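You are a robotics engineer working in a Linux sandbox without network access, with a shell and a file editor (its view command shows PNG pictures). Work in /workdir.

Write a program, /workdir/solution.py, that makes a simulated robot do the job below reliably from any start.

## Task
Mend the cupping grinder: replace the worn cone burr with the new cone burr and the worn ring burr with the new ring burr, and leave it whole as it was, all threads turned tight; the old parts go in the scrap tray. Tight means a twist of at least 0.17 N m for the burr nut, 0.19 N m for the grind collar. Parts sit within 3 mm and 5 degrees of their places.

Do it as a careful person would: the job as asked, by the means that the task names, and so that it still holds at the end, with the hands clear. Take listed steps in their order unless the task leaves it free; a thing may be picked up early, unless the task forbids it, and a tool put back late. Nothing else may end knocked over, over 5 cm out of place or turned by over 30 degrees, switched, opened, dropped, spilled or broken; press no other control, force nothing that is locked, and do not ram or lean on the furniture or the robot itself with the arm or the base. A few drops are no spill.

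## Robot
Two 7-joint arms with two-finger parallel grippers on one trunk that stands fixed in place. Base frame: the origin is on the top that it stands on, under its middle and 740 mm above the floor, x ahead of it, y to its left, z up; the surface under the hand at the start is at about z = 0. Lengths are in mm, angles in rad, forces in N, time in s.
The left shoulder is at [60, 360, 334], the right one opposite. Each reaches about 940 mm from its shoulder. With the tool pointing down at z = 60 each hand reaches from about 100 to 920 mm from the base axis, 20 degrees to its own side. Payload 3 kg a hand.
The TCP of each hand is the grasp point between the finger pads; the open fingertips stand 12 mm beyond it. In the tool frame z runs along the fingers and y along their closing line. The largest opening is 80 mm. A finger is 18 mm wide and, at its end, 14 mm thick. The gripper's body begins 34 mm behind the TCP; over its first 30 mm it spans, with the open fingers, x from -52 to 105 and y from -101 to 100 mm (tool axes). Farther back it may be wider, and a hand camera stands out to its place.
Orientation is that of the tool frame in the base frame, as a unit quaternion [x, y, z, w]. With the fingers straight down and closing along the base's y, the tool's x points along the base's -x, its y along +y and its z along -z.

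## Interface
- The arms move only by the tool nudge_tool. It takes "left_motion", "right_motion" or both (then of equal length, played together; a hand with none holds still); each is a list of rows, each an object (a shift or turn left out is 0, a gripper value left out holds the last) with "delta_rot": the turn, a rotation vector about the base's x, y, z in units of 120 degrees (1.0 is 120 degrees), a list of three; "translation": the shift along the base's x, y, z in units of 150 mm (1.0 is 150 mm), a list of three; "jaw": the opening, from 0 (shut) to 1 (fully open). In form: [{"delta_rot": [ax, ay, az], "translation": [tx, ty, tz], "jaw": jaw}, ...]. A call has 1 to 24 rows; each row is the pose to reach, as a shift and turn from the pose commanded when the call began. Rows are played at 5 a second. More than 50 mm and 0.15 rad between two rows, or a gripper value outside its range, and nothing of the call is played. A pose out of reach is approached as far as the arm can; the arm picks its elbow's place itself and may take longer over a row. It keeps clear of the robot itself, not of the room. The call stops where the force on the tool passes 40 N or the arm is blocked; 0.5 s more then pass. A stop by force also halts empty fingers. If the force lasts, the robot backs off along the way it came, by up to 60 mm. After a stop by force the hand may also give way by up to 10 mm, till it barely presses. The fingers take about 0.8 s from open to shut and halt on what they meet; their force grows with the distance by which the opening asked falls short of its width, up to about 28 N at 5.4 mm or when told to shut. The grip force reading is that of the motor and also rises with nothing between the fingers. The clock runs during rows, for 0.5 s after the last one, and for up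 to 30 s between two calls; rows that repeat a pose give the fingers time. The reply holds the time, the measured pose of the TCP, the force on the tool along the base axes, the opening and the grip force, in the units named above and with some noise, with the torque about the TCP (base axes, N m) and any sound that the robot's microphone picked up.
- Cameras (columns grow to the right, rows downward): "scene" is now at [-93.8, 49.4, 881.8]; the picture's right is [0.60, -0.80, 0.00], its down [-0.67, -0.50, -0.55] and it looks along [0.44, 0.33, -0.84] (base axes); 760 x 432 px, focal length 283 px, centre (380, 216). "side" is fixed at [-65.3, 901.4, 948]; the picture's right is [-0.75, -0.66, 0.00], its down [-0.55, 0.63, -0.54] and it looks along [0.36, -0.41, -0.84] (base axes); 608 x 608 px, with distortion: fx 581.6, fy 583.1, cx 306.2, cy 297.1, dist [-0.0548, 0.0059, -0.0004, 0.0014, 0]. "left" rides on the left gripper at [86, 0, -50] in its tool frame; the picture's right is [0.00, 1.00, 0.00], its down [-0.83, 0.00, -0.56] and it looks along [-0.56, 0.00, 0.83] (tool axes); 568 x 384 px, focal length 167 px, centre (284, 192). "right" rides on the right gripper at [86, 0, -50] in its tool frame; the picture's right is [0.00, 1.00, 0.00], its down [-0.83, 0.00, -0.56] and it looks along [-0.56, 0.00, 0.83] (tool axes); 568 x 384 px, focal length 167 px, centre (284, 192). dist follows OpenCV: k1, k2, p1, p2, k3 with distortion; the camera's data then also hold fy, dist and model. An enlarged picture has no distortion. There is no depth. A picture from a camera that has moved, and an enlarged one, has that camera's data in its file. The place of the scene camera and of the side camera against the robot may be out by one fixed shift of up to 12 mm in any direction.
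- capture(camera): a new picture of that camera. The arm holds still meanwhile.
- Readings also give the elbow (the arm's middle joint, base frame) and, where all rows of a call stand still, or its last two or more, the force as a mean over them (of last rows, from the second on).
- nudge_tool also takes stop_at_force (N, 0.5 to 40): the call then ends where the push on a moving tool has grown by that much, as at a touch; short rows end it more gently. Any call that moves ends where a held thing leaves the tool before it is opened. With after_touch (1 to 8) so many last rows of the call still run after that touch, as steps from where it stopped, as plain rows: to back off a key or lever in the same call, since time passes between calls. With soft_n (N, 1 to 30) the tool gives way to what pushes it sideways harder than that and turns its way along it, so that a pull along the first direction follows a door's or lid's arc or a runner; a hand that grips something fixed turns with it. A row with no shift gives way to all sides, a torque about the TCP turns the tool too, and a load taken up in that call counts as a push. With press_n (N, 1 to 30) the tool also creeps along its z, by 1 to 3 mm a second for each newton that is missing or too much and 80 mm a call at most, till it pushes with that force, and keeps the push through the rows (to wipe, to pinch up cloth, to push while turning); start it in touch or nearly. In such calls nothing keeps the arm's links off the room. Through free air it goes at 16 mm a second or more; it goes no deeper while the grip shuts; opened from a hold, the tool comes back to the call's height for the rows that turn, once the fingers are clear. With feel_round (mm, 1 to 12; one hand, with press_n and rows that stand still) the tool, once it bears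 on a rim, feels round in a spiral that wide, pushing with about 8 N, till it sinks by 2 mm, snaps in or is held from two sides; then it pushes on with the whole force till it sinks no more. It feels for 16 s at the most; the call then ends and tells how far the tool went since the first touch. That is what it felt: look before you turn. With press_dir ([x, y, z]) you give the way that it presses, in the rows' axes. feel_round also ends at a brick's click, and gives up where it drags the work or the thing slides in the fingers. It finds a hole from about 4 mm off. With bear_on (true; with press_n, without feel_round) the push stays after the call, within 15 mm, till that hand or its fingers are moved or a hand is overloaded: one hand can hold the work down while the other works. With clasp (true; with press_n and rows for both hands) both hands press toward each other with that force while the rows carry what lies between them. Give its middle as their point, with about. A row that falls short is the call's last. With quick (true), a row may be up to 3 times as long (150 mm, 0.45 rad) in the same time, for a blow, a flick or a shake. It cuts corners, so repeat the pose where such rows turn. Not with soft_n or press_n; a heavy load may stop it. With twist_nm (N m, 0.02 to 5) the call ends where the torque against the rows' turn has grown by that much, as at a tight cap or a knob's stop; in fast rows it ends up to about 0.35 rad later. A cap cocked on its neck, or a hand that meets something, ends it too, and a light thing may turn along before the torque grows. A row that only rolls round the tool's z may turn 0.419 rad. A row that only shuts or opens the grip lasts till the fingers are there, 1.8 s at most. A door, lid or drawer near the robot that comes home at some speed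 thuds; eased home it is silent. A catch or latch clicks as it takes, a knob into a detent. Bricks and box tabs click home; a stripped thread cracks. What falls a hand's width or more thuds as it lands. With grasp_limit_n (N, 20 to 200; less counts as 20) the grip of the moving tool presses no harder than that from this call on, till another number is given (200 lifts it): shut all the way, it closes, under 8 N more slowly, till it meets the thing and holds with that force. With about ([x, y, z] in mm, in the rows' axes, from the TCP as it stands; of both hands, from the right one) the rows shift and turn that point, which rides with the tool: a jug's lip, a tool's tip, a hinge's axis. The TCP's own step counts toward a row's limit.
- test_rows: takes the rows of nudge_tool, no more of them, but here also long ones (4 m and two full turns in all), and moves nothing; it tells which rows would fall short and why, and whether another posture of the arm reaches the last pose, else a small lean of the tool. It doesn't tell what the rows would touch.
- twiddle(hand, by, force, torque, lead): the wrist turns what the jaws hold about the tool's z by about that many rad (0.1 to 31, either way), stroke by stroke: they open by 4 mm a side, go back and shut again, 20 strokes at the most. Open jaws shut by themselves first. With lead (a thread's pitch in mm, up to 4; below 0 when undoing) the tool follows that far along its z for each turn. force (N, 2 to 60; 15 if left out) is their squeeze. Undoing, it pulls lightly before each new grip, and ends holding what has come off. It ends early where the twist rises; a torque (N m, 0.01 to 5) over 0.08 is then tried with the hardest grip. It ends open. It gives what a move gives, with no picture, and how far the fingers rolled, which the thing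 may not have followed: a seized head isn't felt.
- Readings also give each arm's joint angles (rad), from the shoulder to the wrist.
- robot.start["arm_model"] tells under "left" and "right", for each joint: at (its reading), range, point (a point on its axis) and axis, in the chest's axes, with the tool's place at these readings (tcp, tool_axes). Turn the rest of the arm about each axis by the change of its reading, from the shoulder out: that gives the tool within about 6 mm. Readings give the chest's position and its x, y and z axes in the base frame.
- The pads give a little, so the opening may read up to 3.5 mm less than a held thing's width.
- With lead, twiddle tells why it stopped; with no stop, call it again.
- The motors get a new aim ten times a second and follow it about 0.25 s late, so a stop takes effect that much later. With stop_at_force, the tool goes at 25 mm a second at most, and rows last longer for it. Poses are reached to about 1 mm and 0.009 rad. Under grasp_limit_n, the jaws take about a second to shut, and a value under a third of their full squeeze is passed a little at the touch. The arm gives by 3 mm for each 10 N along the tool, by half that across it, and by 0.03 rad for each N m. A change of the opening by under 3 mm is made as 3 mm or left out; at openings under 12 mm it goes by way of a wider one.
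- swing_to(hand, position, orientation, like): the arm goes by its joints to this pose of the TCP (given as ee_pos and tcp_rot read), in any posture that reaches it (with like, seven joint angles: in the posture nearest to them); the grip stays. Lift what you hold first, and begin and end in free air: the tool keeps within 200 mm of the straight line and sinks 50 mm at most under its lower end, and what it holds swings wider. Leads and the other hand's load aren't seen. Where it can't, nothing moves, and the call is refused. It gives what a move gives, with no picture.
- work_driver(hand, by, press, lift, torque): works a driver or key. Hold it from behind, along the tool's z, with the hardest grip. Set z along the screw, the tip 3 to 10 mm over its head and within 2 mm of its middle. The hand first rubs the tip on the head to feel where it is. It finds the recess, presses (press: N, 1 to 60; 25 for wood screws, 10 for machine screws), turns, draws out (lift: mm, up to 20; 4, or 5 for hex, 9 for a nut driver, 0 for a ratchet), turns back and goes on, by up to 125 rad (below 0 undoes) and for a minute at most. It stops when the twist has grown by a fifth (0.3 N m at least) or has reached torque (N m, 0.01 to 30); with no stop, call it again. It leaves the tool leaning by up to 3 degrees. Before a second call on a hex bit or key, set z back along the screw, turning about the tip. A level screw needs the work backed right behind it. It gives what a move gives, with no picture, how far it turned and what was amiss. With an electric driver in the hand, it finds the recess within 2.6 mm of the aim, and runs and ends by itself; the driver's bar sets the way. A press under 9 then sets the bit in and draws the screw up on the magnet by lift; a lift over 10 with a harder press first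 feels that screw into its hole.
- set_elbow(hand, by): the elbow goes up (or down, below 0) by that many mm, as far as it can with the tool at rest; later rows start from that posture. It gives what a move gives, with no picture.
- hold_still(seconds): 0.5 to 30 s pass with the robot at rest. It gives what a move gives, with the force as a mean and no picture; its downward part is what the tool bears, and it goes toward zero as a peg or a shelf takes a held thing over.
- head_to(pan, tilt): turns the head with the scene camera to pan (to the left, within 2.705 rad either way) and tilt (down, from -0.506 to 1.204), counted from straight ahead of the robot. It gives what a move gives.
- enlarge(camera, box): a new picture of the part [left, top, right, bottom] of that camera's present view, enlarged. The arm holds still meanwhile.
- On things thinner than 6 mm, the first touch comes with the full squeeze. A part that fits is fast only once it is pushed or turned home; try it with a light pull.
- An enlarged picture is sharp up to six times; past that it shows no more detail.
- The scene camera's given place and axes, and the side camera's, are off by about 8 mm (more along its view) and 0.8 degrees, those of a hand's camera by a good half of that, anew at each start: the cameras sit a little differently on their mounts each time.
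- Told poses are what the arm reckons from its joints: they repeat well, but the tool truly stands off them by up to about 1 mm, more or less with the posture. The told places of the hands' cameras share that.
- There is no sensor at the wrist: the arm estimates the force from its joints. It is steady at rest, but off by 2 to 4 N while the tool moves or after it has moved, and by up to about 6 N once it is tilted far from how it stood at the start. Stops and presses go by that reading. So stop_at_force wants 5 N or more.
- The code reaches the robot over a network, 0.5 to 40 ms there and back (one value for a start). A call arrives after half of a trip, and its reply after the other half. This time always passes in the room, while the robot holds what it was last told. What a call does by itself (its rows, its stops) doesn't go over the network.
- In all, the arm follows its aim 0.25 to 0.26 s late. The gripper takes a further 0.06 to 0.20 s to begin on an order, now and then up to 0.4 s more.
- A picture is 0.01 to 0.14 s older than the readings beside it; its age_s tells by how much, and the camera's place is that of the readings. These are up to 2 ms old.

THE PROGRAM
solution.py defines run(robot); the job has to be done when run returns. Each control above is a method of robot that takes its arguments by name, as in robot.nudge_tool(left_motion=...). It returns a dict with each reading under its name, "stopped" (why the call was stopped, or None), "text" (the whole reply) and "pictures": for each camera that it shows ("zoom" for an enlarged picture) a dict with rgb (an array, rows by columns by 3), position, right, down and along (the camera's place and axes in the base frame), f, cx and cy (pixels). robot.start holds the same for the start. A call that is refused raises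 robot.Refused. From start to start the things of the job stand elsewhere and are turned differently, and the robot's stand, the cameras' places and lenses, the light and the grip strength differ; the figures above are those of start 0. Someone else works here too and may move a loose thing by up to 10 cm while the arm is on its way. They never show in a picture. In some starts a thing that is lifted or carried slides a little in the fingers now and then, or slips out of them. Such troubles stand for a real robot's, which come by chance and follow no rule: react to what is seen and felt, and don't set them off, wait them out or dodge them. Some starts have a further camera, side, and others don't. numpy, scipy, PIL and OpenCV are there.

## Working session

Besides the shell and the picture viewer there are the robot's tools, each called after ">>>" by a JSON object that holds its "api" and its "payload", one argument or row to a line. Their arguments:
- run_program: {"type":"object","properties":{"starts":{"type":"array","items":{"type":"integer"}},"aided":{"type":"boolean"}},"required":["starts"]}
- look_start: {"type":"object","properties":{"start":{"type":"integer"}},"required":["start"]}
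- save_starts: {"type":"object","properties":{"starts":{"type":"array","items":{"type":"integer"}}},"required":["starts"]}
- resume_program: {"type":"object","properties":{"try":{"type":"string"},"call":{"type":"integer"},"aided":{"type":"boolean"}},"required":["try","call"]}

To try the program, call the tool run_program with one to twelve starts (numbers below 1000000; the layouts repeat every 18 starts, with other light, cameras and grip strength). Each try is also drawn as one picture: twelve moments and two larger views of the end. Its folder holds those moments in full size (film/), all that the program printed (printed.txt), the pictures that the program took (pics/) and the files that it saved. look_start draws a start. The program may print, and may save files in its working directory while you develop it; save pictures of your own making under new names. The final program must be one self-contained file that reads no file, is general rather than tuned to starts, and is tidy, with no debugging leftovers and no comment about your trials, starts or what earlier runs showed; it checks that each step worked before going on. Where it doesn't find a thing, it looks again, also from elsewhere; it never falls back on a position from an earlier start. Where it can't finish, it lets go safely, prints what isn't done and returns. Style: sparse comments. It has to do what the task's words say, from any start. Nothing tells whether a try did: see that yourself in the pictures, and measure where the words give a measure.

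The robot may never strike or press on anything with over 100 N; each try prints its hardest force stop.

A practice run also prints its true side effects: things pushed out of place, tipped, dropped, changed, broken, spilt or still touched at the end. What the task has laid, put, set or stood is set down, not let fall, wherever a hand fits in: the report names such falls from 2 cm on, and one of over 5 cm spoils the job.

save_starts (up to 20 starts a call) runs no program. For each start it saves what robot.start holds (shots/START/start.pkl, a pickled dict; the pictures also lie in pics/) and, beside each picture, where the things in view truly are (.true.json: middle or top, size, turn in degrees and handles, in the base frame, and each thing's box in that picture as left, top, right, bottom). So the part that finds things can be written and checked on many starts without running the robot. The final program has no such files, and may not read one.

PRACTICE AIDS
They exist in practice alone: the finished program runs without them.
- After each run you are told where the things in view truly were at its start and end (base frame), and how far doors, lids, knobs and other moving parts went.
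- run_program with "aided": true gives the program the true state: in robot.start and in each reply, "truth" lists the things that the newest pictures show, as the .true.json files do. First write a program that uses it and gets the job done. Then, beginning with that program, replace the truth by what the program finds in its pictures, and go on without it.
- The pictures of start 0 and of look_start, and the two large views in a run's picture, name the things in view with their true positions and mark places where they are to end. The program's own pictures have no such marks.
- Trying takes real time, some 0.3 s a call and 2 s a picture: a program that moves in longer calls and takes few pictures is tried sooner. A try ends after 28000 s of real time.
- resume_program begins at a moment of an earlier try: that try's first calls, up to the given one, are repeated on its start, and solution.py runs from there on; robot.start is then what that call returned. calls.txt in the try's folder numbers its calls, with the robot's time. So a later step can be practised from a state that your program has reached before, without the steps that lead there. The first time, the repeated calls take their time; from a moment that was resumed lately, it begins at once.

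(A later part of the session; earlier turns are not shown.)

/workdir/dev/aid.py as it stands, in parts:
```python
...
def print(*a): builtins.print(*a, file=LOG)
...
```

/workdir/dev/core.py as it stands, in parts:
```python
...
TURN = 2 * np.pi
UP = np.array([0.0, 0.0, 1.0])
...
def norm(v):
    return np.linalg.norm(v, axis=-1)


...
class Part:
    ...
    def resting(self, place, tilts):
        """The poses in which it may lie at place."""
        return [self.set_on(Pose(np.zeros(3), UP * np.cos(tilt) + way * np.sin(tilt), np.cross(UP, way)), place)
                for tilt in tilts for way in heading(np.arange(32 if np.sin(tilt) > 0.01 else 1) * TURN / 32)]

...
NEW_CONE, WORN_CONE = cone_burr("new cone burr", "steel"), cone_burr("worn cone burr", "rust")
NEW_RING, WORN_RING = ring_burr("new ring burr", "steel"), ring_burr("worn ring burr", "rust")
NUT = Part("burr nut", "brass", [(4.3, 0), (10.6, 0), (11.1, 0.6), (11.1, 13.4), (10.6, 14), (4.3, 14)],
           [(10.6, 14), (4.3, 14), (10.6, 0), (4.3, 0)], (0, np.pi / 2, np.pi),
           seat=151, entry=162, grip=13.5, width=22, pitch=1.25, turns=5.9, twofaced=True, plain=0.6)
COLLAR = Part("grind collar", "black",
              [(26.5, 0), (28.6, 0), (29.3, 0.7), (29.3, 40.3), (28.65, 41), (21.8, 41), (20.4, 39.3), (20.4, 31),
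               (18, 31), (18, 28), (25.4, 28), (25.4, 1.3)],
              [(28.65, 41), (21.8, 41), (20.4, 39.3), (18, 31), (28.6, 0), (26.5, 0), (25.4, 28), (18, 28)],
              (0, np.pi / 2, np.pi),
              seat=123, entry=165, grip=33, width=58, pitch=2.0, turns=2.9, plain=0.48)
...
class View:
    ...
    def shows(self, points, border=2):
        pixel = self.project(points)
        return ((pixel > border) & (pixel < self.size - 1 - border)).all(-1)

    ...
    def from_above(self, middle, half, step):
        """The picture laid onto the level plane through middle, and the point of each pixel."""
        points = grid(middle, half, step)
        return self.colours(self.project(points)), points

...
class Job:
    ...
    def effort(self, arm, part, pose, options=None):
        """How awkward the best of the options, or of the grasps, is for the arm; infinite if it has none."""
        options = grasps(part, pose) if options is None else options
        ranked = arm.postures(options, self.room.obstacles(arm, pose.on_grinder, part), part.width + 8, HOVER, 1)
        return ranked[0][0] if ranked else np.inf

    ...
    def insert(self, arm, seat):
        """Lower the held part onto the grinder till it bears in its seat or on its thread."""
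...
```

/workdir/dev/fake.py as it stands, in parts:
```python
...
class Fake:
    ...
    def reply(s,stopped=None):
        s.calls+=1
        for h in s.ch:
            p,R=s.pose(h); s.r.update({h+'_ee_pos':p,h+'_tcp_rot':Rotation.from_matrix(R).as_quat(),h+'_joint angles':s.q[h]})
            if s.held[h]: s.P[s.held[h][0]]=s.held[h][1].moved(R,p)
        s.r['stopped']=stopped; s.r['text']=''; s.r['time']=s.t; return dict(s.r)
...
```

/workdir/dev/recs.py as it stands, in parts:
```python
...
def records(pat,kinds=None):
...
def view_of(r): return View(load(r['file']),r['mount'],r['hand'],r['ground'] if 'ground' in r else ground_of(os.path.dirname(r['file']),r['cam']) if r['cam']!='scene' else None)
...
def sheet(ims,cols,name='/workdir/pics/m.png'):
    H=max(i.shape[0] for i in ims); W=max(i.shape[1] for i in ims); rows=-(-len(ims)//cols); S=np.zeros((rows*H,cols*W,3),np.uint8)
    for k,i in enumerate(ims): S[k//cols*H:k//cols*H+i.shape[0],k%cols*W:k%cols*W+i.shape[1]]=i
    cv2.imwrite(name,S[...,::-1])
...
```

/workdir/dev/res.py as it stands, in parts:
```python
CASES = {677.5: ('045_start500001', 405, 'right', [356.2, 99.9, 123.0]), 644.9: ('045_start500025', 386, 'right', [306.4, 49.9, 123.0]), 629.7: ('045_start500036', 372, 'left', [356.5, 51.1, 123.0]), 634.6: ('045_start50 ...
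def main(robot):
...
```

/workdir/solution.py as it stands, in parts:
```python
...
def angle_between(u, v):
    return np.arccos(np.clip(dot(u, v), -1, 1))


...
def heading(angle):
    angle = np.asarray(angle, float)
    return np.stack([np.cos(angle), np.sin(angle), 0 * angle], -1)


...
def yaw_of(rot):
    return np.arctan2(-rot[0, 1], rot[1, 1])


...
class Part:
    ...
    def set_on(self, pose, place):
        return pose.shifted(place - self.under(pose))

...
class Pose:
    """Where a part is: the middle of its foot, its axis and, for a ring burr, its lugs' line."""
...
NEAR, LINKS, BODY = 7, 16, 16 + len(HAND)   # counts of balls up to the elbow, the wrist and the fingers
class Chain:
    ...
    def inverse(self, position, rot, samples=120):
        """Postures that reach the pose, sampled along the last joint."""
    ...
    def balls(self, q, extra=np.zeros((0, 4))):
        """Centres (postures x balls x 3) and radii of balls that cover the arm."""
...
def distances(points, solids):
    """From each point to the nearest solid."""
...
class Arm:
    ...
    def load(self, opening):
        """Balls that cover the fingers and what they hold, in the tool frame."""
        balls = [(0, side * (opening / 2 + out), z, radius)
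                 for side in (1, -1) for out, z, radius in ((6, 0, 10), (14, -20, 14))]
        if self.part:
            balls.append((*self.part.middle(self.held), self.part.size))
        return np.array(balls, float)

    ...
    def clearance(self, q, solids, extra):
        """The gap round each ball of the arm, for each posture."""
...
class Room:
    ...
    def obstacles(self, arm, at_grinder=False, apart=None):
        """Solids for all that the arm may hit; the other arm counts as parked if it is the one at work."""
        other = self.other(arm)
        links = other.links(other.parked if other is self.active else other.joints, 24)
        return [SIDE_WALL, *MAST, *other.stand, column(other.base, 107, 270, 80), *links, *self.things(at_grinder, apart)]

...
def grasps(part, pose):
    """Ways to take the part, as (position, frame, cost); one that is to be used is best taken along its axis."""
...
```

```bash
cd /workdir; cat dev/fake.py; cat dev/t_block.py | head -40; cat dev/smoke.py | head -60
```

```text
"""Kinematic stand-in for the robot: checks logic and planner only."""
import sys,json,glob,pickle,time,traceback
import core
from core import *
np.set_printoptions(precision=1,suppress=True,linewidth=170)
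class Fake:
    class Refused(Exception): pass
    def __init__(s,n):
        s.start=pickle.load(open(f'/workdir/shots/{n}/start.pkl','rb')); s.r=dict(s.start); s.t=0; s.calls=0; s.swings=0
        L=[((356,400),(181,697),(368,564),(320,207)),((306,50),(297,242),(221,179),(237,-217)),((306,50),(221,166),(195,332),(295,-187)),((306,50),(124,158),(264,195),(292,-187)),((356,100),(454,126),(311,246),(342,-199)),((356,100),(280,305),(167,455),(392,-239)),((356,0),(250,151),(405,105),(219,-202)),((356,100),(353,357),(371,287),(219,-216)),((306,50),(303,245),(204,256),(191,-250)),((356,0),(235,125),(402,294),(284,-196)),((356,0),(365,124),(230,135),(330,-184)),((356,200),(313,520),(97,481),(414,-77)),((356,0),(414,215),(186,196),(284,-248)),((256,50),(304,398),(72,114),(137,-220)),((356,50),(319,269),(256,200),(356,-227)),((356,100),(238,259),(215,436),(288,-199)),((306,350),(49,661),(374,550),(249,144)),((306,150),(96,157),(251,315),(247,-153))][n%18]
        G,c,r,t=[at_height(x,0) for x in L]; s.G=G
        T={}
        for f in glob.glob(f'/workdir/shots/{n}/pics/*.true.json'):
            for x in json.load(open(f))['things']: T[x['name']]=x
        lf=T.get('grinder leaflet') or {0:dict(centre=G+[258,35,0],yaw=-98),2:dict(centre=G+[185,-97,0],yaw=-94),4:dict(centre=G+[261,37,0],yaw=-97),12:dict(centre=G+[207,-80,0],yaw=-96)}[n%18]; b=heading(np.radians(lf['yaw']+90))
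        s.leaf=(at_height(lf['centre'],0)-96.5*b,b); s.tray=Pose(t,UP,heading(np.radians(T['scrap tray']['yaw'])))
        s.P={p:Pose(G+p.seat*UP,lug=heading(np.pi/2)) for p in TAKE_OFF}; s.P[NEW_CONE]=Pose(c); s.P[NEW_RING]=Pose(r,lug=heading(n*0.7))
        s.ch={h:Chain(s.start['arm_model'][h],np.array(s.start['chest position'])) for h in('left','right')}
        s.q={h:np.array(s.start[h+'_joint angles']) for h in s.ch}; s.held={h:None for h in s.ch}; s.fast={NUT:1,COLLAR:1}
    def pose(s,h): _,_,p,R=s.ch[h].forward(s.q[h]); return p[0],R[0]
    def reply(s,stopped=None):
        s.calls+=1
        for h in s.ch:
            p,R=s.pose(h); s.r.update({h+'_ee_pos':p,h+'_tcp_rot':Rotation.from_matrix(R).as_quat(),h+'_joint angles':s.q[h]})
            if s.held[h]: s.P[s.held[h][0]]=s.held[h][1].moved(R,p)
        s.r['stopped']=stopped; s.r['text']=''; s.r['time']=s.t; return dict(s.r)
    def drop(s,h):
        if s.held[h]:
            part=s.held[h][0]; P=s.P[part]
            u=part.under(P); r=min(part.rests,key=lambda r:abs(r-P.tilt)); way=unit(at_height(P.axis,0))
            s.P[part]=part.set_on(Pose(P.foot,UP*np.cos(r)+way*np.sin(r),unit(at_height(P.lug,0))),u)
        s.held[h]=None
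    def swing_to(s,hand,position,orientation,like):
        s.t+=abs(s.q[hand]-like).max()/0.7+0.8; s.swings+=1; s.q[hand]=np.array(like); return s.reply()
    def capture(s,camera): return {'pictures':s.start['pictures']}
    def head_to(s,pan,tilt): return s.reply()
    def enlarge(s,camera,box):
        s.calls+=1; p=dict(s.start['pictures'][camera]); k=p['rgb'].shape[0]/(box[3]-box[1])
        if camera!='scene':
            c=[a for a in s.room.arms if a.name==camera][0].camera; p.update(position=c.eye,right=c.axes[:,0],down=c.axes[:,1],along=c.axes[:,2])
        p.update(f=p['f']*k,cx=(p['cx']-box[0])*k,cy=(p['cy']-box[1])*k,rgb=p['rgb']*0+100); return {'pictures':{'zoom':p}}
    def nudge_tool(s,left_motion=None,right_motion=None,stop_at_force=None,twist_nm=None,**kw):
        h='left' if left_motion else 'right'; rows=left_motion or right_motion; p0,R0=s.pose(h); s.t+=0.5; s.r[h+'_torque']=[0,0,0]
        assert len(rows)<=24; last=np.zeros(3); lastr=np.zeros(3)
        for row in rows:
            s.t+=0.2; d=np.array(row['translation'])*150; rv=np.array(row['delta_rot'])*TURN/3; assert norm(d-last)<=50 and norm(rv-lastr)<0.419
            p=p0+d; R=Rotation.from_rotvec(rv).as_matrix()@R0; stop=None
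            if 'jaw' in row:
                s.t+=0.3; s.r[h+'_opening']=row['jaw']*80; s.drop(h)
                if row['jaw']==0:
                    for part,P in sorted(s.P.items(),key=lambda x:x[0].width):
                        l=P.moved(R.T,-R.T@p)
                        c,w,wall=part.hold(P,R)
                        if part.name=='burr nut' and P.askew: c=part.middle(P)
                        if norm(c-wall*R[:,1]-p)<12 and abs((c-wall*R[:,1]-p)@R[:,1])<3 and not (part.lugs and NUT in s.P and False): s.held[h]=(part,l); s.r[h+'_opening']=w
            if s.held[h]:
                part,l=s.held[h]; P=l.moved(R,p); on=norm((P.foot-s.G)[:2])<5; entry=part.seat+(6.5 if part.pitch and P.tilt<1 else 0); floor=entry if on else 4 if norm(P.foot-s.tray.foot)<60 else 0
                if part.pitch and on and P.tilt<1 and s.P[part].foot[2]<entry+0.01 and (abs(rv[2])>1e-6 or s.P[part].foot[2]<entry-0.01):
                    z=s.P[part].foot[2]+(rv-lastr)[2]*part.pitch/TURN
                    if z<part.seat-0.05: z=part.seat; stop=twist_nm and 'twist'; s.r[h+'_torque']=[0,0,0.5]
                    p[2]+=z-P.foot[2]
                elif part.under(P)[2]<floor: p[2]+=floor-part.under(P)[2]; stop=stop_at_force and 'force'
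            q=s.q[h].copy(); w=s.ch[h].forward(q)[1][6,0]; q[6]+=(rv-lastr)@w
            for _ in range(4):
                pts,ax,t,Rt=s.ch[h].forward(q); J=np.vstack([np.cross(ax[:,0],t-pts[:,0]).T/200,ax[:,0].T])
                q=np.clip(q+np.linalg.pinv(J)@np.r_[(p-t[0])/200,turn_of(R@Rt[0].T)],s.ch[h].low,s.ch[h].high)
            s.q[h]=q; last,lastr=d,rv; s.reply(); s.calls-=1
            if stop: break
        return s.reply(stop)
def stubs(m,F):
    def fp(view,part,poses,half,need):
        P=F.P[part]; P=m.Pose(P.foot.copy(),P.axis.copy(),P.lug.copy())
        if view.shows(part.middle(P),5) and any(abs(part.middle(P)-part.middle(p))[:2].max()<half and abs(P.foot[2]-p.foot[2])<30 and abs(P.tilt-p.tilt)<0.3 for p in poses): return P
    m.find_part=fp; m.find_lugs=lambda v,p,g:p; m.support=lambda *a:1
    m.find_held=lambda v,part,p:p; m.find_leaflet=lambda v,a:F.leaf
    m.find_tray=lambda v,near,half:m.Pose(F.tray.foot,UP,F.tray.lug) if v.shows(F.tray.foot+62*heading(np.arange(6))).all() else None
    m.is_rough=lambda v,c,r:(c[:,1]<F.G[1]-440) if r<10 else np.array([min(norm(x-at_height(P.foot,0)) for P in F.P.values())<50 for x in c])
    m.Job.tighten_nut=m.Job.tighten_collar=lambda self,arm,foot:(arm.roll(-3,1.25),True)[1]
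    m.solve_mount=lambda s,h:(np.zeros(6),s[0][1],np.zeros((len(s),3)))
def go(n,verbose,tip=None):
    F=Fake(n); stubs(core,F)
    J=Job(F); F.room=J.room; t0=time.process_time(); log=[]
    def wrapm(name):
        f=getattr(J,name)
        def g(*a,**k):
            r=f(*a,**k); arm=J.room.active
            if name=='survey': log.append(f'survey t={F.t:.0f} '+''.join(a.name[0] for a in J.room.arms if a.axis is not None))
            if name=='take': log.append(f'{a[0].name.split()[1]}:{r.name[0]}'+('L%.1f'%angle_between(r.held.axis,-UP))*int(angle_between(r.held.axis,-UP)>.1)+'F'*int(abs(r.joints[4])>1.6))
            if name=='set_down': log.append(str(a[1][:2].astype(int)))
            if name=='recover': log.append('RECOVER')
            if name=='lay_aside' and tip and (rest:=tip.pop(part_[0],None)):
                P=F.P[part_[0]]; F.P[part_[0]]=part_[0].resting(part_[0].under(P)+[20,30,0],[part_[0].rests[rest]])[0 if rest==2 else n]
            if name=='take': part_[:]=[a[0]]
            if verbose: print(name,[getattr(x,'name',x) for x in a],f't={F.t:.0f}',arm.joints)
            return r
        setattr(J,name,g)
    part_=[None]
    for m in ('survey','take','set_down','insert','screw_on','recover','lay_aside'): wrapm(m)
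    try: J.work(); res='OK'
    except Exception as e:
        res=repr(e)
        if verbose or not isinstance(e,Trouble): traceback.print_exc()
    print(n,res,f't={F.t:.0f} calls={F.calls} swings={F.swings} cpu={time.process_time()-t0:.0f}',' '.join(log),flush=True)
if __name__=='__main__':
    import os
    for n in sys.argv[1:]: go(int(n),len(sys.argv)==2,{COLLAR:2,NUT:1+int(n)%2,HOPPER:1+int(n)%2} if os.environ.get('TIP') else None)
from off import *
import core,sys
rng=np.random.default_rng(0)
def best_gap(job,part,pose):
    r=job.room; best=(-99,None)
    for a in r.arms:
        sol=r.obstacles(a,False,part); f=a.load(part.width+8)[:4]
        for p,rot,c in grasps(part,pose):
            q=a.chain.inverse(p,rot,40)
            if not len(q): continue
            g=a.clearance(q,sol,f); k=g.min(1).argmax()
            if g[k].min()>best[0]:
                b=g[k].argmin(); cen=a.chain.balls(q[k],f)[0][0,b]
                s=[distances(cen,[x]) for x in sol]; j=int(np.argmin(s))
                best=(round(g[k].min(),1),a.name,'ball',int(b),'solid',j-len(sol),sol[j][:6].round().tolist(),'lean %.2f'%angle_between(rot[:,2],-UP))
    return best
for run_,rels in (('028_start73',[(5,-100),(110,50),(30,-100),(100,-35),(80,-95)]),('028_start84',[(-85,-5),(115,-50),(-90,115),(-95,45),(-85,70)]),('028_start79',[(105,-5),(-115,-60),(120,-25),(-55,-85),(110,40)])):
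    job=offline(run_,5); r=job.room; print(run_,r.axis,{p.name:x.foot[:2].round().tolist() for p,x in r.poses.items()},r.leaflet)
    for rel in rels:
        print(rel,best_gap(job,NUT,Pose(r.axis+[*rel,0])),flush=True)
"""Runs solution.py (with its aid) on the fake robot, to catch slips of the pen."""
import sys,os,types; sys.path.insert(0,'/workdir/dev'); import fake; from fake import *
os.makedirs('/tmp/smoke',exist_ok=True); os.chdir('/tmp/smoke')
n=int(sys.argv[1]); F=Fake(n)
src=open('/workdir/solution.py').read(); cut=src.find('import pickle, time, traceback'); cut=len(src) if cut<0 else cut
m=types.ModuleType('sol'); sys.modules['sol']=m; exec(compile(src[:cut],'solution.py','exec'),m.__dict__)
by={p.name:p for p in m.TAKE_OFF+m.PUT_ON}; F.P={by[p.name]:P for p,P in F.P.items()}; stubs(m,F)
def truth(): return [dict(name=p.name,centre=(P.foot+P.axis*p.height/2).round().tolist(),yaw=0,tilt=0) for p,P in F.P.items()]+[dict(name='scrap tray',centre=F.tray.foot.tolist(),tilt=0,yaw=0)]
e0=F.enlarge; F.enlarge=lambda camera,box:{**e0(camera,box),'truth':truth()}
exec(compile('\n'*src[:cut].count('\n')+src[cut:],'solution.py','exec'),m.__dict__)
i0=m.Room.__init__
def init(s,r): i0(s,r); F.room=s
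m.Room.__init__=init; m.run(F); print(open('log.txt').read()[-300:])
```

View /workdir/runs/049_start600014/film.png

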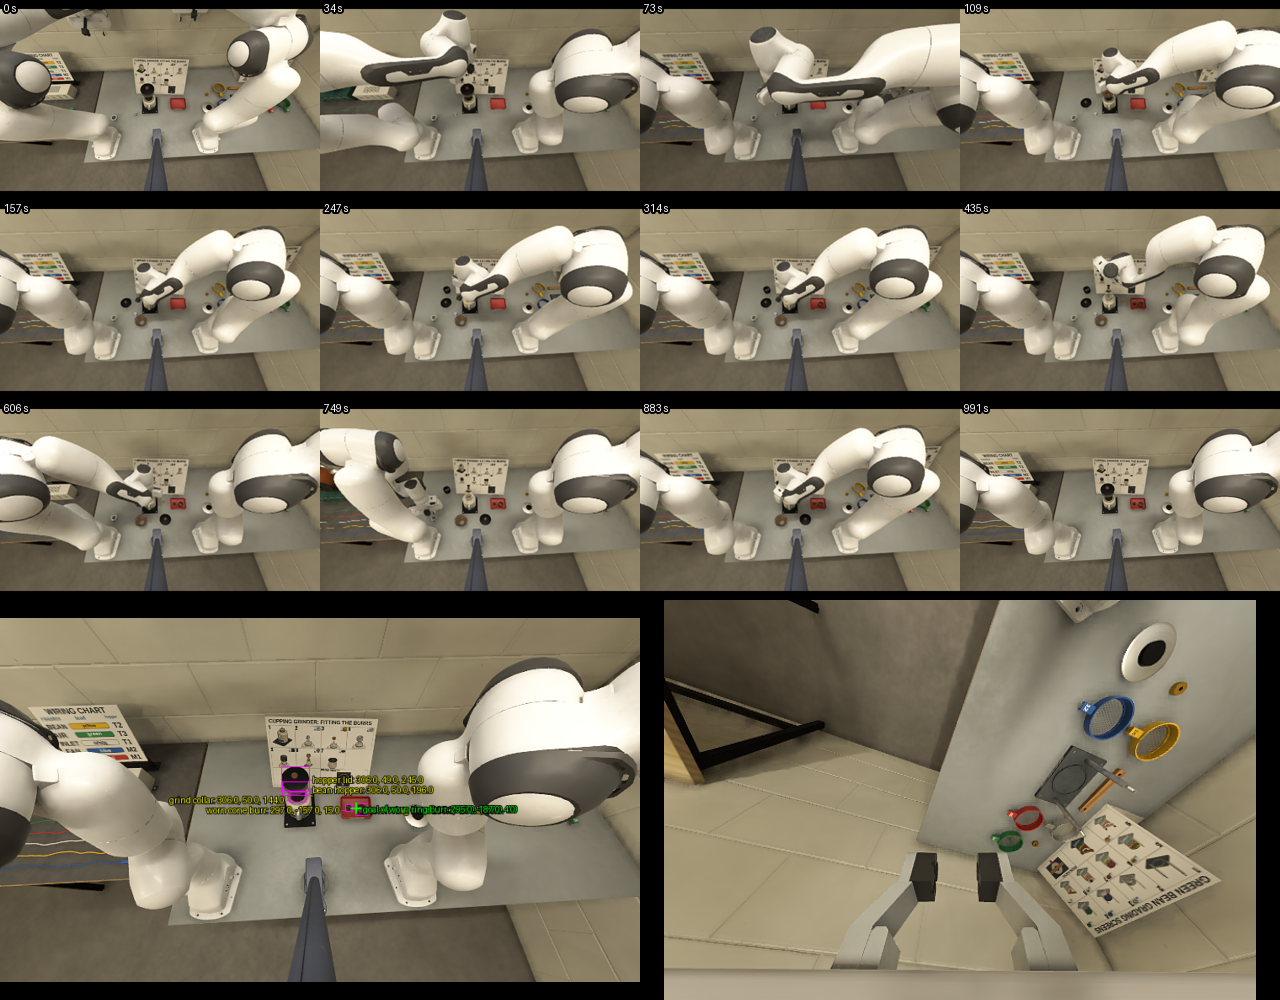

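```bash
cd /workdir; cat dev/off.py; cat > dev/t_map.py <<'P'
import sys; sys.path.insert(0,'/workdir/dev')
from fake import *
def world(n):
    F=Fake(n); J=Job(F); r=J.room; F.room=r
    for a in r.arms: F.q[a.name]=a.parked.copy()
    r.readings.update(F.reply()); r.active=r.arms[0]
    r.axis=F.G; r.leaflet=F.leaf; r.tray=F.tray; r.poses={}
    for a in r.arms: a.axis=F.G
    return F,J,r
if __name__=='__main__':
    n=int(sys.argv[1]); F,J,r=world(n); rng=np.random.default_rng(n)
    part={'cone':NEW_CONE,'nut':NUT,'ring':NEW_RING,'collar':COLLAR}[sys.argv[2]]; t0=time.time()
    print(n,part.name,F.G,F.leaf)
    for x in range(200,-141,-20):
        line=''
        for y in range(160,-161,-20):
            p=F.G+[x,y,0]
            out=np.maximum(abs(np.array([x,y]))-[70,56],0)
            if norm(out)<part.radius*0.7 or (p-F.leaf[0])@F.leaf[1]>-part.radius and abs((p-F.leaf[0])@np.cross(UP,F.leaf[1]))<211: line+=' #'; continue
            tilt=rng.choice(part.rests,p=[.3,.55,.15]); poses=part.resting(p,[tilt]); pose=poses[rng.integers(len(poses))]
            e=min(J.effort(a,part,pose) for a in r.arms)
            line+=' .' if np.isfinite(e) else ' '+'ULI'[part.rests.index(tilt)]
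        print('%4d'%x,line,flush=True)
    print(time.time()-t0)
P
cd dev; export OMP_NUM_THREADS=1; (timeout 550 python3 t_map.py 4 cone > /tmp/a.txt 2>&1 & timeout 550 python3 t_map.py 2 nut > /tmp/b.txt 2>&1; wait); cat /tmp/a.txt /tmp/b.txt
```

```text
from recs import *
def offline(run_,k):
    S=pickle.load(open(f'/workdir/runs/{run_}/states.pkl','rb')); s=S[k]
    class First: start=S[0]['start']
    job=Job(First); r=job.room
    for a,(a.mount,a.axis,a.target) in zip(r.arms,s['arms']):
        if a.mount is not None: a.lens.remount(a.mount)
        if a.name==s['active']: r.active=a
        put(a,a.parked)
    r.axis,r.leaflet,t,r.slots,c=s['room']; r.tray=Pose(*t); r.clutter=KDTree(c); r.poses={PARTS[n]:Pose(*x) for n,x in s['poses'].items()}
    job.steps=job.steps[-s['left']:]; return job
def put(a,q):
    _,_,p,R=a.chain.forward(q); a.room.readings.update({a.name+'_joint angles':q,a.name+'_ee_pos':p[0],a.name+'_tcp_rot':Rotation.from_matrix(R[0]).as_quat()}); a.target=p[0],R[0]
def topmap(job,marks=()):
    r=job.room; im=np.full((700,1200,3),255,np.uint8); P=lambda p:(int(r.axis[1]+600-p[1]),int(650-p[0]))
    for p in r.clutter.data: cv2.circle(im,P(p),3,(190,190,190),-1)
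    g=grid(r.axis,600,6).reshape(-1,3); g=g[distances(g+12*UP,r.furniture())<1]
    for p in g: cv2.circle(im,P(p),3,(60,60,60),-1)
    for p,c,t in marks: cv2.circle(im,P(p),4,c,-1); cv2.putText(im,t,P(p),0,.4,c)
    return cv2.resize(im,None,fx=.7,fy=.7,interpolation=cv2.INTER_AREA)
4 new cone burr [356. 100.   0.] (array([521.2, 148.8,   0. ]), array([ 1. , -0.1, -0. ]))
 200  # # # # # # # # # # # # # # # # #
 180  # # # # # # # # # # # # # # # # #
 160  . . # # # # # # # # # # # # # # #
 140  . . . . . . . . . I # # # # # # #
 120  . . . . . . . . . . . . . . . . .
 100  . . . . . . . . . . . . . . . . .
  80  . . . . . . # # # # # . . . . . .
  60  . . . . . # # # # # # # . . . . .
  40  . . . . . # # # # # # # . . . . .
  20  . . . . . # # # # # # # . . . . .
   0  . . . . . # # # # # # # . . . . .
 -20  . . . . . # # # # # # # . . . . .
 -40  . . . . . # # # # # # # . . . . .
 -60  . . . . . # # # # # # # . . . . .
 -80  . . . . . . # # # # # . . . . . .
-100  . . . . . . . . . . . . . . . . .
-120  . . . . . . . . . . . . . . . . .
-140  . . . . . . . . . . . . . . . . .
140.39137172698975
2 burr nut [306.  50.   0.] (array([394.7, -40.3,   0. ]), array([ 1. , -0.1, -0. ]))
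 200  . . L # # # # # # # # # # # # # #
 180  . . U # # # # # # # # # # # # # #
 160  . . L # # # # # # # # # # # # # #
 140  . . L # # # # # # # # # # # # # #
 120  . . U # # # # # # # # # # # # # #
 100  . . # # # # # # # # # # # # # # #
  80  . . . . . U I L L L L # # # # # #
  60  . . . . . # # # # # # # L L . . .
  40  . . . . . # # # # # # # L . . . .
  20  . . . . . # # # # # # # L . . . .
   0  . . . . . # # # # # # # L . . . .
 -20  . . . . . # # # # # # # . . . . .
 -40  . . . . . # # # # # # # . . . . .
 -60  . . . . . # # # # # # # . . . . .
 -80  . . . . . . I L U L U . . . . . .
-100  . . . . . . . L L . . . . . . . .
-120  . . . . . . . . . . . . . . . . .
-140  . . . . . . . . . . . . . . . . .
184.1510202884674
```

```bash
cd /workdir/dev; md5sum ../solution.py; cat > t_blk.py <<'P'
from t_map import *
from collections import Counter
def best_gap(job,part,pose,top=2):
    r=job.room; res=[]
    for a in r.arms:
        sol=r.obstacles(a,False,part); f=a.load(part.width+8)[:4]
        for p,rot,c in grasps(part,pose):
            q=a.chain.inverse(p,rot,40)
            if not len(q): continue
            g=a.clearance(q,sol,f); k=g.min(1).argmax()
            b=g[k].argmin(); cen=a.chain.balls(q[k],f)[0][0,b]
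            s=[distances(cen,[x]) for x in sol]; j=int(np.argmin(s))
            res.append((round(float(g[k].min()),1),a.name,'ball',int(b)-BODY,(sol[j][:3]-r.axis).round().tolist(),sol[j][3:6].round().tolist(),'yaw %.0f lean %.2f'%(np.degrees(yaw_of(rot)),angle_between(rot[:,2],-UP))))
    return sorted(res,reverse=True)[:top]
if __name__=='__main__':
    F,J,r=world(4); r.leaflet=(np.array([622-96.5,138+11,0]),heading(np.radians(-7)))
    for a in (175,190,205,220):
        way=heading(np.radians(a)); pose=NEW_CONE.set_on(Pose(np.zeros(3),UP*np.cos(1.83)+way*np.sin(1.83),np.cross(UP,way)),np.array([437,132,0.]))
        print(a,[J.effort(x,NEW_CONE,pose) for x in r.arms]); [print('   ',x) for x in best_gap(J,NEW_CONE,pose,3)]
    F,J,r=world(2)
    for rel in ((80,60),(80,0),(40,-80),(0,-80),(-80,0),(-80,40),(-100,0),(140,120)):
        for t in NUT.rests[:2]:
            print(rel,t,best_gap(J,NUT,NUT.resting(F.G+[*rel,0],[t])[-5 if t else 0],1),flush=True)
P
OMP_NUM_THREADS=1 python3 t_blk.py
```

```text
51b6c68535c78ee21089f2b605ca3818  ../solution.py
175 [inf, inf]
    (-0.2, 'right', 'ball', 2, [0.0, 0.0, 0.0], [72.0, 58.0, 10.0], 'yaw -35 lean 0.50')
    (-0.2, 'right', 'ball', 2, [0.0, 0.0, 0.0], [72.0, 58.0, 10.0], 'yaw -125 lean 0.50')
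    (-0.2, 'right', 'ball', 2, [0.0, 0.0, 0.0], [72.0, 58.0, 10.0], 'yaw -110 lean 0.50')
190 [inf, inf]
    (-0.2, 'right', 'ball', 2, [0.0, 0.0, 0.0], [72.0, 58.0, 10.0], 'yaw -35 lean 0.50')
    (-0.2, 'right', 'ball', 2, [0.0, 0.0, 0.0], [72.0, 58.0, 10.0], 'yaw -125 lean 0.50')
    (-0.2, 'right', 'ball', 2, [0.0, 0.0, 0.0], [72.0, 58.0, 10.0], 'yaw -110 lean 0.50')
205 [inf, inf]
    (-0.2, 'right', 'ball', 2, [0.0, 0.0, 0.0], [72.0, 58.0, 10.0], 'yaw -35 lean 0.50')
    (-0.2, 'right', 'ball', 2, [0.0, 0.0, 0.0], [72.0, 58.0, 10.0], 'yaw -125 lean 0.50')
    (-0.2, 'right', 'ball', 2, [0.0, 0.0, 0.0], [72.0, 58.0, 10.0], 'yaw -110 lean 0.50')
220 [inf, inf]
    (-0.2, 'right', 'ball', 2, [0.0, 0.0, 0.0], [72.0, 58.0, 10.0], 'yaw -35 lean 0.50')
    (-0.2, 'right', 'ball', 2, [0.0, 0.0, 0.0], [72.0, 58.0, 10.0], 'yaw -125 lean 0.50')
    (-0.2, 'right', 'ball', 2, [0.0, 0.0, 0.0], [72.0, 58.0, 10.0], 'yaw -110 lean 0.50')
(80, 60) 0 [(-11.6, 'right', 'ball', -11, [0.0, 0.0, 0.0], [0.0, 0.0, 102.0], 'yaw 120 lean 1.00')]
(80, 60) 1.5707963267948966 [(-8.0, 'right', 'ball', -21, [0.0, 0.0, 0.0], [0.0, 0.0, 102.0], 'yaw -11 lean 0.00')]
(80, 0) 0 [(-21.0, 'right', 'ball', -3, [242.0, -101.0, 88.0], [90.0, 211.0, 153.0], 'yaw -15 lean 0.50')]
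(80, 0) 1.5707963267948966 [(-18.8, 'right', 'ball', -11, [242.0, -101.0, 88.0], [90.0, 211.0, 153.0], 'yaw -41 lean 0.00')]
(40, -80) 0 [(-0.3, 'right', 'ball', -11, [242.0, -101.0, 88.0], [90.0, 211.0, 153.0], 'yaw -120 lean 0.65')]
(40, -80) 1.5707963267948966 [(-3.5, 'right', 'ball', -9, [242.0, -101.0, 88.0], [90.0, 211.0, 153.0], 'yaw -11 lean 0.50')]
(0, -80) 0 [(3.3, 'left', 'ball', -7, [0.0, 0.0, 0.0], [0.0, 0.0, 102.0], 'yaw -120 lean 0.80')]
(0, -80) 1.5707963267948966 [(4.7, 'right', 'ball', -7, [34.0, -239.0, 11.0], [62.0, 2.0, 11.0], 'yaw 124 lean 0.50')]
(-80, 0) 0 [(-0.5, 'left', 'ball', -1, [-356.0, -50.0, 490.0], [0.0, 0.0, 390.0], 'yaw 180 lean 0.80')]
(-80, 0) 1.5707963267948966 [(-3.5, 'right', 'ball', 2, [0.0, 0.0, 0.0], [72.0, 58.0, 10.0], 'yaw 124 lean 1.00')]
(-80, 40) 0 [(-1.9, 'right', 'ball', 2, [0.0, 0.0, 0.0], [72.0, 58.0, 10.0], 'yaw 165 lean 0.80')]
(-80, 40) 1.5707963267948966 [(-3.4, 'right', 'ball', 0, [0.0, 0.0, 0.0], [72.0, 58.0, 10.0], 'yaw -26 lean 0.50')]
(-100, 0) 0 [(2.4, 'right', 'ball', -7, [-65.0, 0.0, 65.0], [25.0, 16.0, 35.0], 'yaw 165 lean 0.65')]
(-100, 0) 1.5707963267948966 [(-1.0, 'right', 'ball', 3, [-65.0, 0.0, 65.0], [25.0, 16.0, 35.0], 'yaw 139 lean 0.50')]
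(140, 120) 0 [(-7.0, 'left', 'ball', 0, [242.0, -101.0, 88.0], [90.0, 211.0, 153.0], 'yaw 90 lean 1.00')]
(140, 120) 1.5707963267948966 [(-9.1, 'right', 'ball', 2, [242.0, -101.0, 88.0], [90.0, 211.0, 153.0], 'yaw 79 lean 0.50')]
```

```bash
cd /workdir; python3 - <<'P'
import json,numpy as np,cv2
from PIL import Image
D='runs/049_start600016/pics/'
out=[]
for n in ('305','318','320'):
    j=json.load(open(D+n+'_zoom.json')); im=np.array(Image.open(D+n+'_zoom.png').convert('RGB')); im=cv2.resize(im,None,fx=1.1,fy=1.1)
    A=np.column_stack([j['right'],j['down'],j['along']]); e=np.array(j['position'])
    P=lambda p:(lambda l:tuple(int(round(x)) for x in (l[:2]/l[2]*j['f']+[j['cx'],j['cy']])*1.1))((np.array(p)-e)@A)
    for z,c in ((0,(0,255,0)),(10,(255,0,0))):
        C=[(356+72*a,100+58*b,z) for a,b in ((1,1),(1,-1),(-1,-1),(-1,1))]
        for a,b in zip(C,C[1:]+C[:1]): cv2.line(im,P(a),P(b),c,1,cv2.LINE_AA)
    out.append(im)
out.append(out[-1]*0)
Image.fromarray(np.vstack([np.hstack(out[:2]),np.hstack(out[2:])])).save('/tmp/s2.png')
P
```

```text
(no output)
```

View /tmp/s2.png

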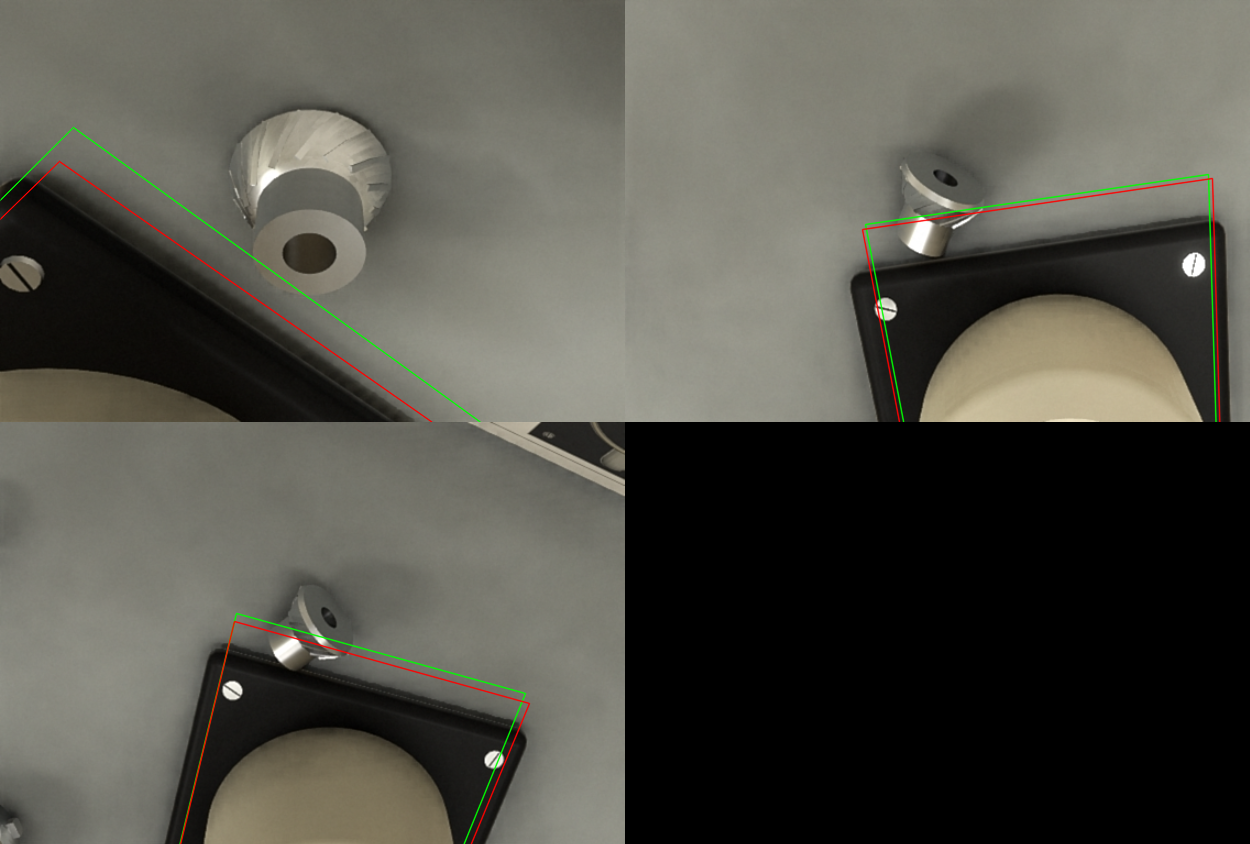

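```bash
cd /workdir/dev; cat recs.py; cat t_base.py | head -30
```

```text
import sys,glob,pickle,os,json
sys.path.insert(0,'/workdir/dev')
from core import *
from v0 import load
np.set_printoptions(precision=2,suppress=True,linewidth=200)
PARTS={p.name:p for p in TAKE_OFF+PUT_ON}
def records(pat,kinds=None):
    for d in sorted(glob.glob('/workdir/runs/'+pat)):
        if not os.path.exists(d+'/rec.pkl'): continue
        files=[f for f in sorted(glob.glob(d+'/pics/*.png'),key=lambda f:int(os.path.basename(f).split('_')[0])) if not os.path.basename(f).startswith('000_')]
        R=pickle.load(open(d+'/rec.pkl','rb')); mounts=pickle.load(open(d+'/mounts.pkl','rb')) if os.path.exists(d+'/mounts.pkl') else {r['cam']:r['mount'] for r in R if r['kind']=='mount'}
        for r in R:
            if r['kind']=='mount' or (kinds and r['kind'] not in kinds): continue
            r['run']=os.path.basename(d); r['file']=files[r['pic']-1]; r['cal']=r['mount'] is not None
            r['mount']=mounts.get(r['cam'],r['mount']); r['t']=next((t for t in r['truth'] if t['name']==r.get('part')),None)
            yield r
import functools
@functools.cache
def ground_of(d,cam): 
    im=load(f'{d}/000_{cam}.png')['rgb']; return np.median(im,(0,1))
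def view_of(r): return View(load(r['file']),r['mount'],r['hand'],r['ground'] if 'ground' in r else ground_of(os.path.dirname(r['file']),r['cam']) if r['cam']!='scene' else None)
def true_pose(r):
    p=PARTS[r['part']]; return Pose(np.array(r['t']['centre'],float)-p.height/2*UP,lug=heading(np.radians(r['t']['yaw'])))
def draw(r,view,sets,box=None,gain=None):
    im=load(r['file'])['rgb'].astype(np.float32)
    if box is not None:
        c,rad=box; u=view.project(c); h=rad*view.scale(c); k=380/(2*h)
    else: u=view.size/2; k=1; h=None
    W,H=(380,380) if h else view.size
    M=np.float32([[k,0,W/2-k*u[0]],[0,k,H/2-k*u[1]]]); im=cv2.warpAffine(im,M,(int(W),int(H)),flags=cv2.INTER_CUBIC)
    im=np.uint8(np.clip(255*(np.clip(im,0,255)/255)**(gain or 0.7),0,255)).copy()
    for pts,col in sets:
        for q in view.project(pts)@M[:,:2].T+M[:,2]: cv2.circle(im,(int(round(q[0]*4)),int(round(q[1]*4))),4,col,-1,cv2.LINE_AA,2)
    cv2.putText(im,f"{r['run'][-2:]} {r['n']}",(3,12),0,0.45,(255,255,0)); return im
def sheet(ims,cols,name='/workdir/pics/m.png'):
    H=max(i.shape[0] for i in ims); W=max(i.shape[1] for i in ims); rows=-(-len(ims)//cols); S=np.zeros((rows*H,cols*W,3),np.uint8)
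    for k,i in enumerate(ims): S[k//cols*H:k//cols*H+i.shape[0],k%cols*W:k%cols*W+i.shape[1]]=i
    cv2.imwrite(name,S[...,::-1])
def tint_of(view, part, pose):
    round_ = heading(np.arange(24) * TURN / 24)
    points = np.concatenate([radius * round_ + height * UP for radius, height in (part.section + np.roll(part.section, 1, 0)) / 2])
    points=visible(view, part, pose, points, points)[0]
    if not len(points): return None
    colours = view.colours(view.project(points))
    colours = (colours[~np.isnan(colours[:, 0])] + 6) / (view.ground + 6)
    return np.median(np.column_stack([colours.mean(1), colours[:, :2] / colours[:, 1:]]), 0) if len(colours) else None
import sys; sys.path.insert(0,'dev')
from v0 import *
from core import *
import glob
ims=[]
for f,b in (('shots/0/pics/000_side.png',(60,360)),('runs/015_start34/pics/008_scene.png',(60,360)),('runs/015_start19/pics/006_scene.png',(60,-360))):
    try: p=load(f)
    except Exception as e: print(f,e); continue
    if isinstance(p,tuple): p=p[0]
    v=View(p); k=3; im=cv2.resize(p['rgb'],None,fx=k,fy=k,interpolation=cv2.INTER_CUBIC)
    for c,col in ((19,(255,0,0)),(-41,(0,200,0))):
        P=np.array([(b[0]+c+sx*113,b[1]+sy*95,0) for sx,sy in ((1,1),(1,-1),(-1,-1),(-1,1))],float)
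        cv2.polylines(im,[np.int32((v.project(P)+.5)*k)],True,col,1)
    m=np.int32(v.project(np.array([*b,80.]))*k); x0=np.clip(m[0]-250,0,im.shape[1]-500); y0=np.clip(m[1]-250,0,im.shape[0]-500); ims.append(im[y0:y0+500,x0:x0+500])
cv2.imwrite('pics/m.png',np.hstack(ims)[...,::-1])
```

```bash
cd /workdir/dev; cat > t_plate.py <<'P'
from recs import *
import sys
ims=[]
for pat in ('045_start500001','045_start500025','045_start500036'):
    R=list(records(pat)); ax=np.array([*R[-1]['known']['grind collar']['centre'][:2],0.])
    S=pickle.load(open(f'/workdir/runs/{pat}/states.pkl','rb')); ax=S[1]['room'][0]
    C=[]
    for r in R:
        if r['cam']=='scene' or not r['cal']: continue
        j=json.load(open(r['file'][:-3]+'json'))
        if j['f']>620 or j['position'][2]<250: continue
        v=view_of(r)
        if v.shows(ax+95*heading(np.arange(8)*TURN/8)).sum()>=8 and r['file'] not in [c[0] for c in C]: C.append((r['file'],v))
    print(pat,ax,len(C))
    C.sort(key=lambda c:np.arctan2(*(c[1].eye-ax)[:2]))
    for f,v in [C[int(k)] for k in np.linspace(0,len(C)-1,3)]:
        im,pts=v.from_above(ax+8*UP,105,0.5); im=np.uint8(255*(np.clip(np.nan_to_num(im),0,255)/255)**.55)[::-1,::-1].copy()
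        n=im.shape[0]//2
        for t in range(-100,101,10):
            for a,b in (((n-2*t,n-4),(n-2*t,n+4)),((n-4,n-2*t),(n+4,n-2*t))): cv2.line(im,a,b,(0,255,0) if t%50 else (255,255,0))
        cv2.rectangle(im,(n-2*58,n-2*72),(n+2*58,n+2*72),(255,0,0)); cv2.putText(im,str((v.eye-ax).round()),(3,12),0,.45,(255,255,0)); ims.append(im)
sheet(ims,3,'/tmp/s3.png')
P
OMP_NUM_THREADS=1 python3 t_plate.py
```

```text
045_start500001 [356.21  99.94   0.  ] 4
045_start500025 [306.44  49.91   0.  ] 4
045_start500036 [356.38  49.91   0.  ] 2
```

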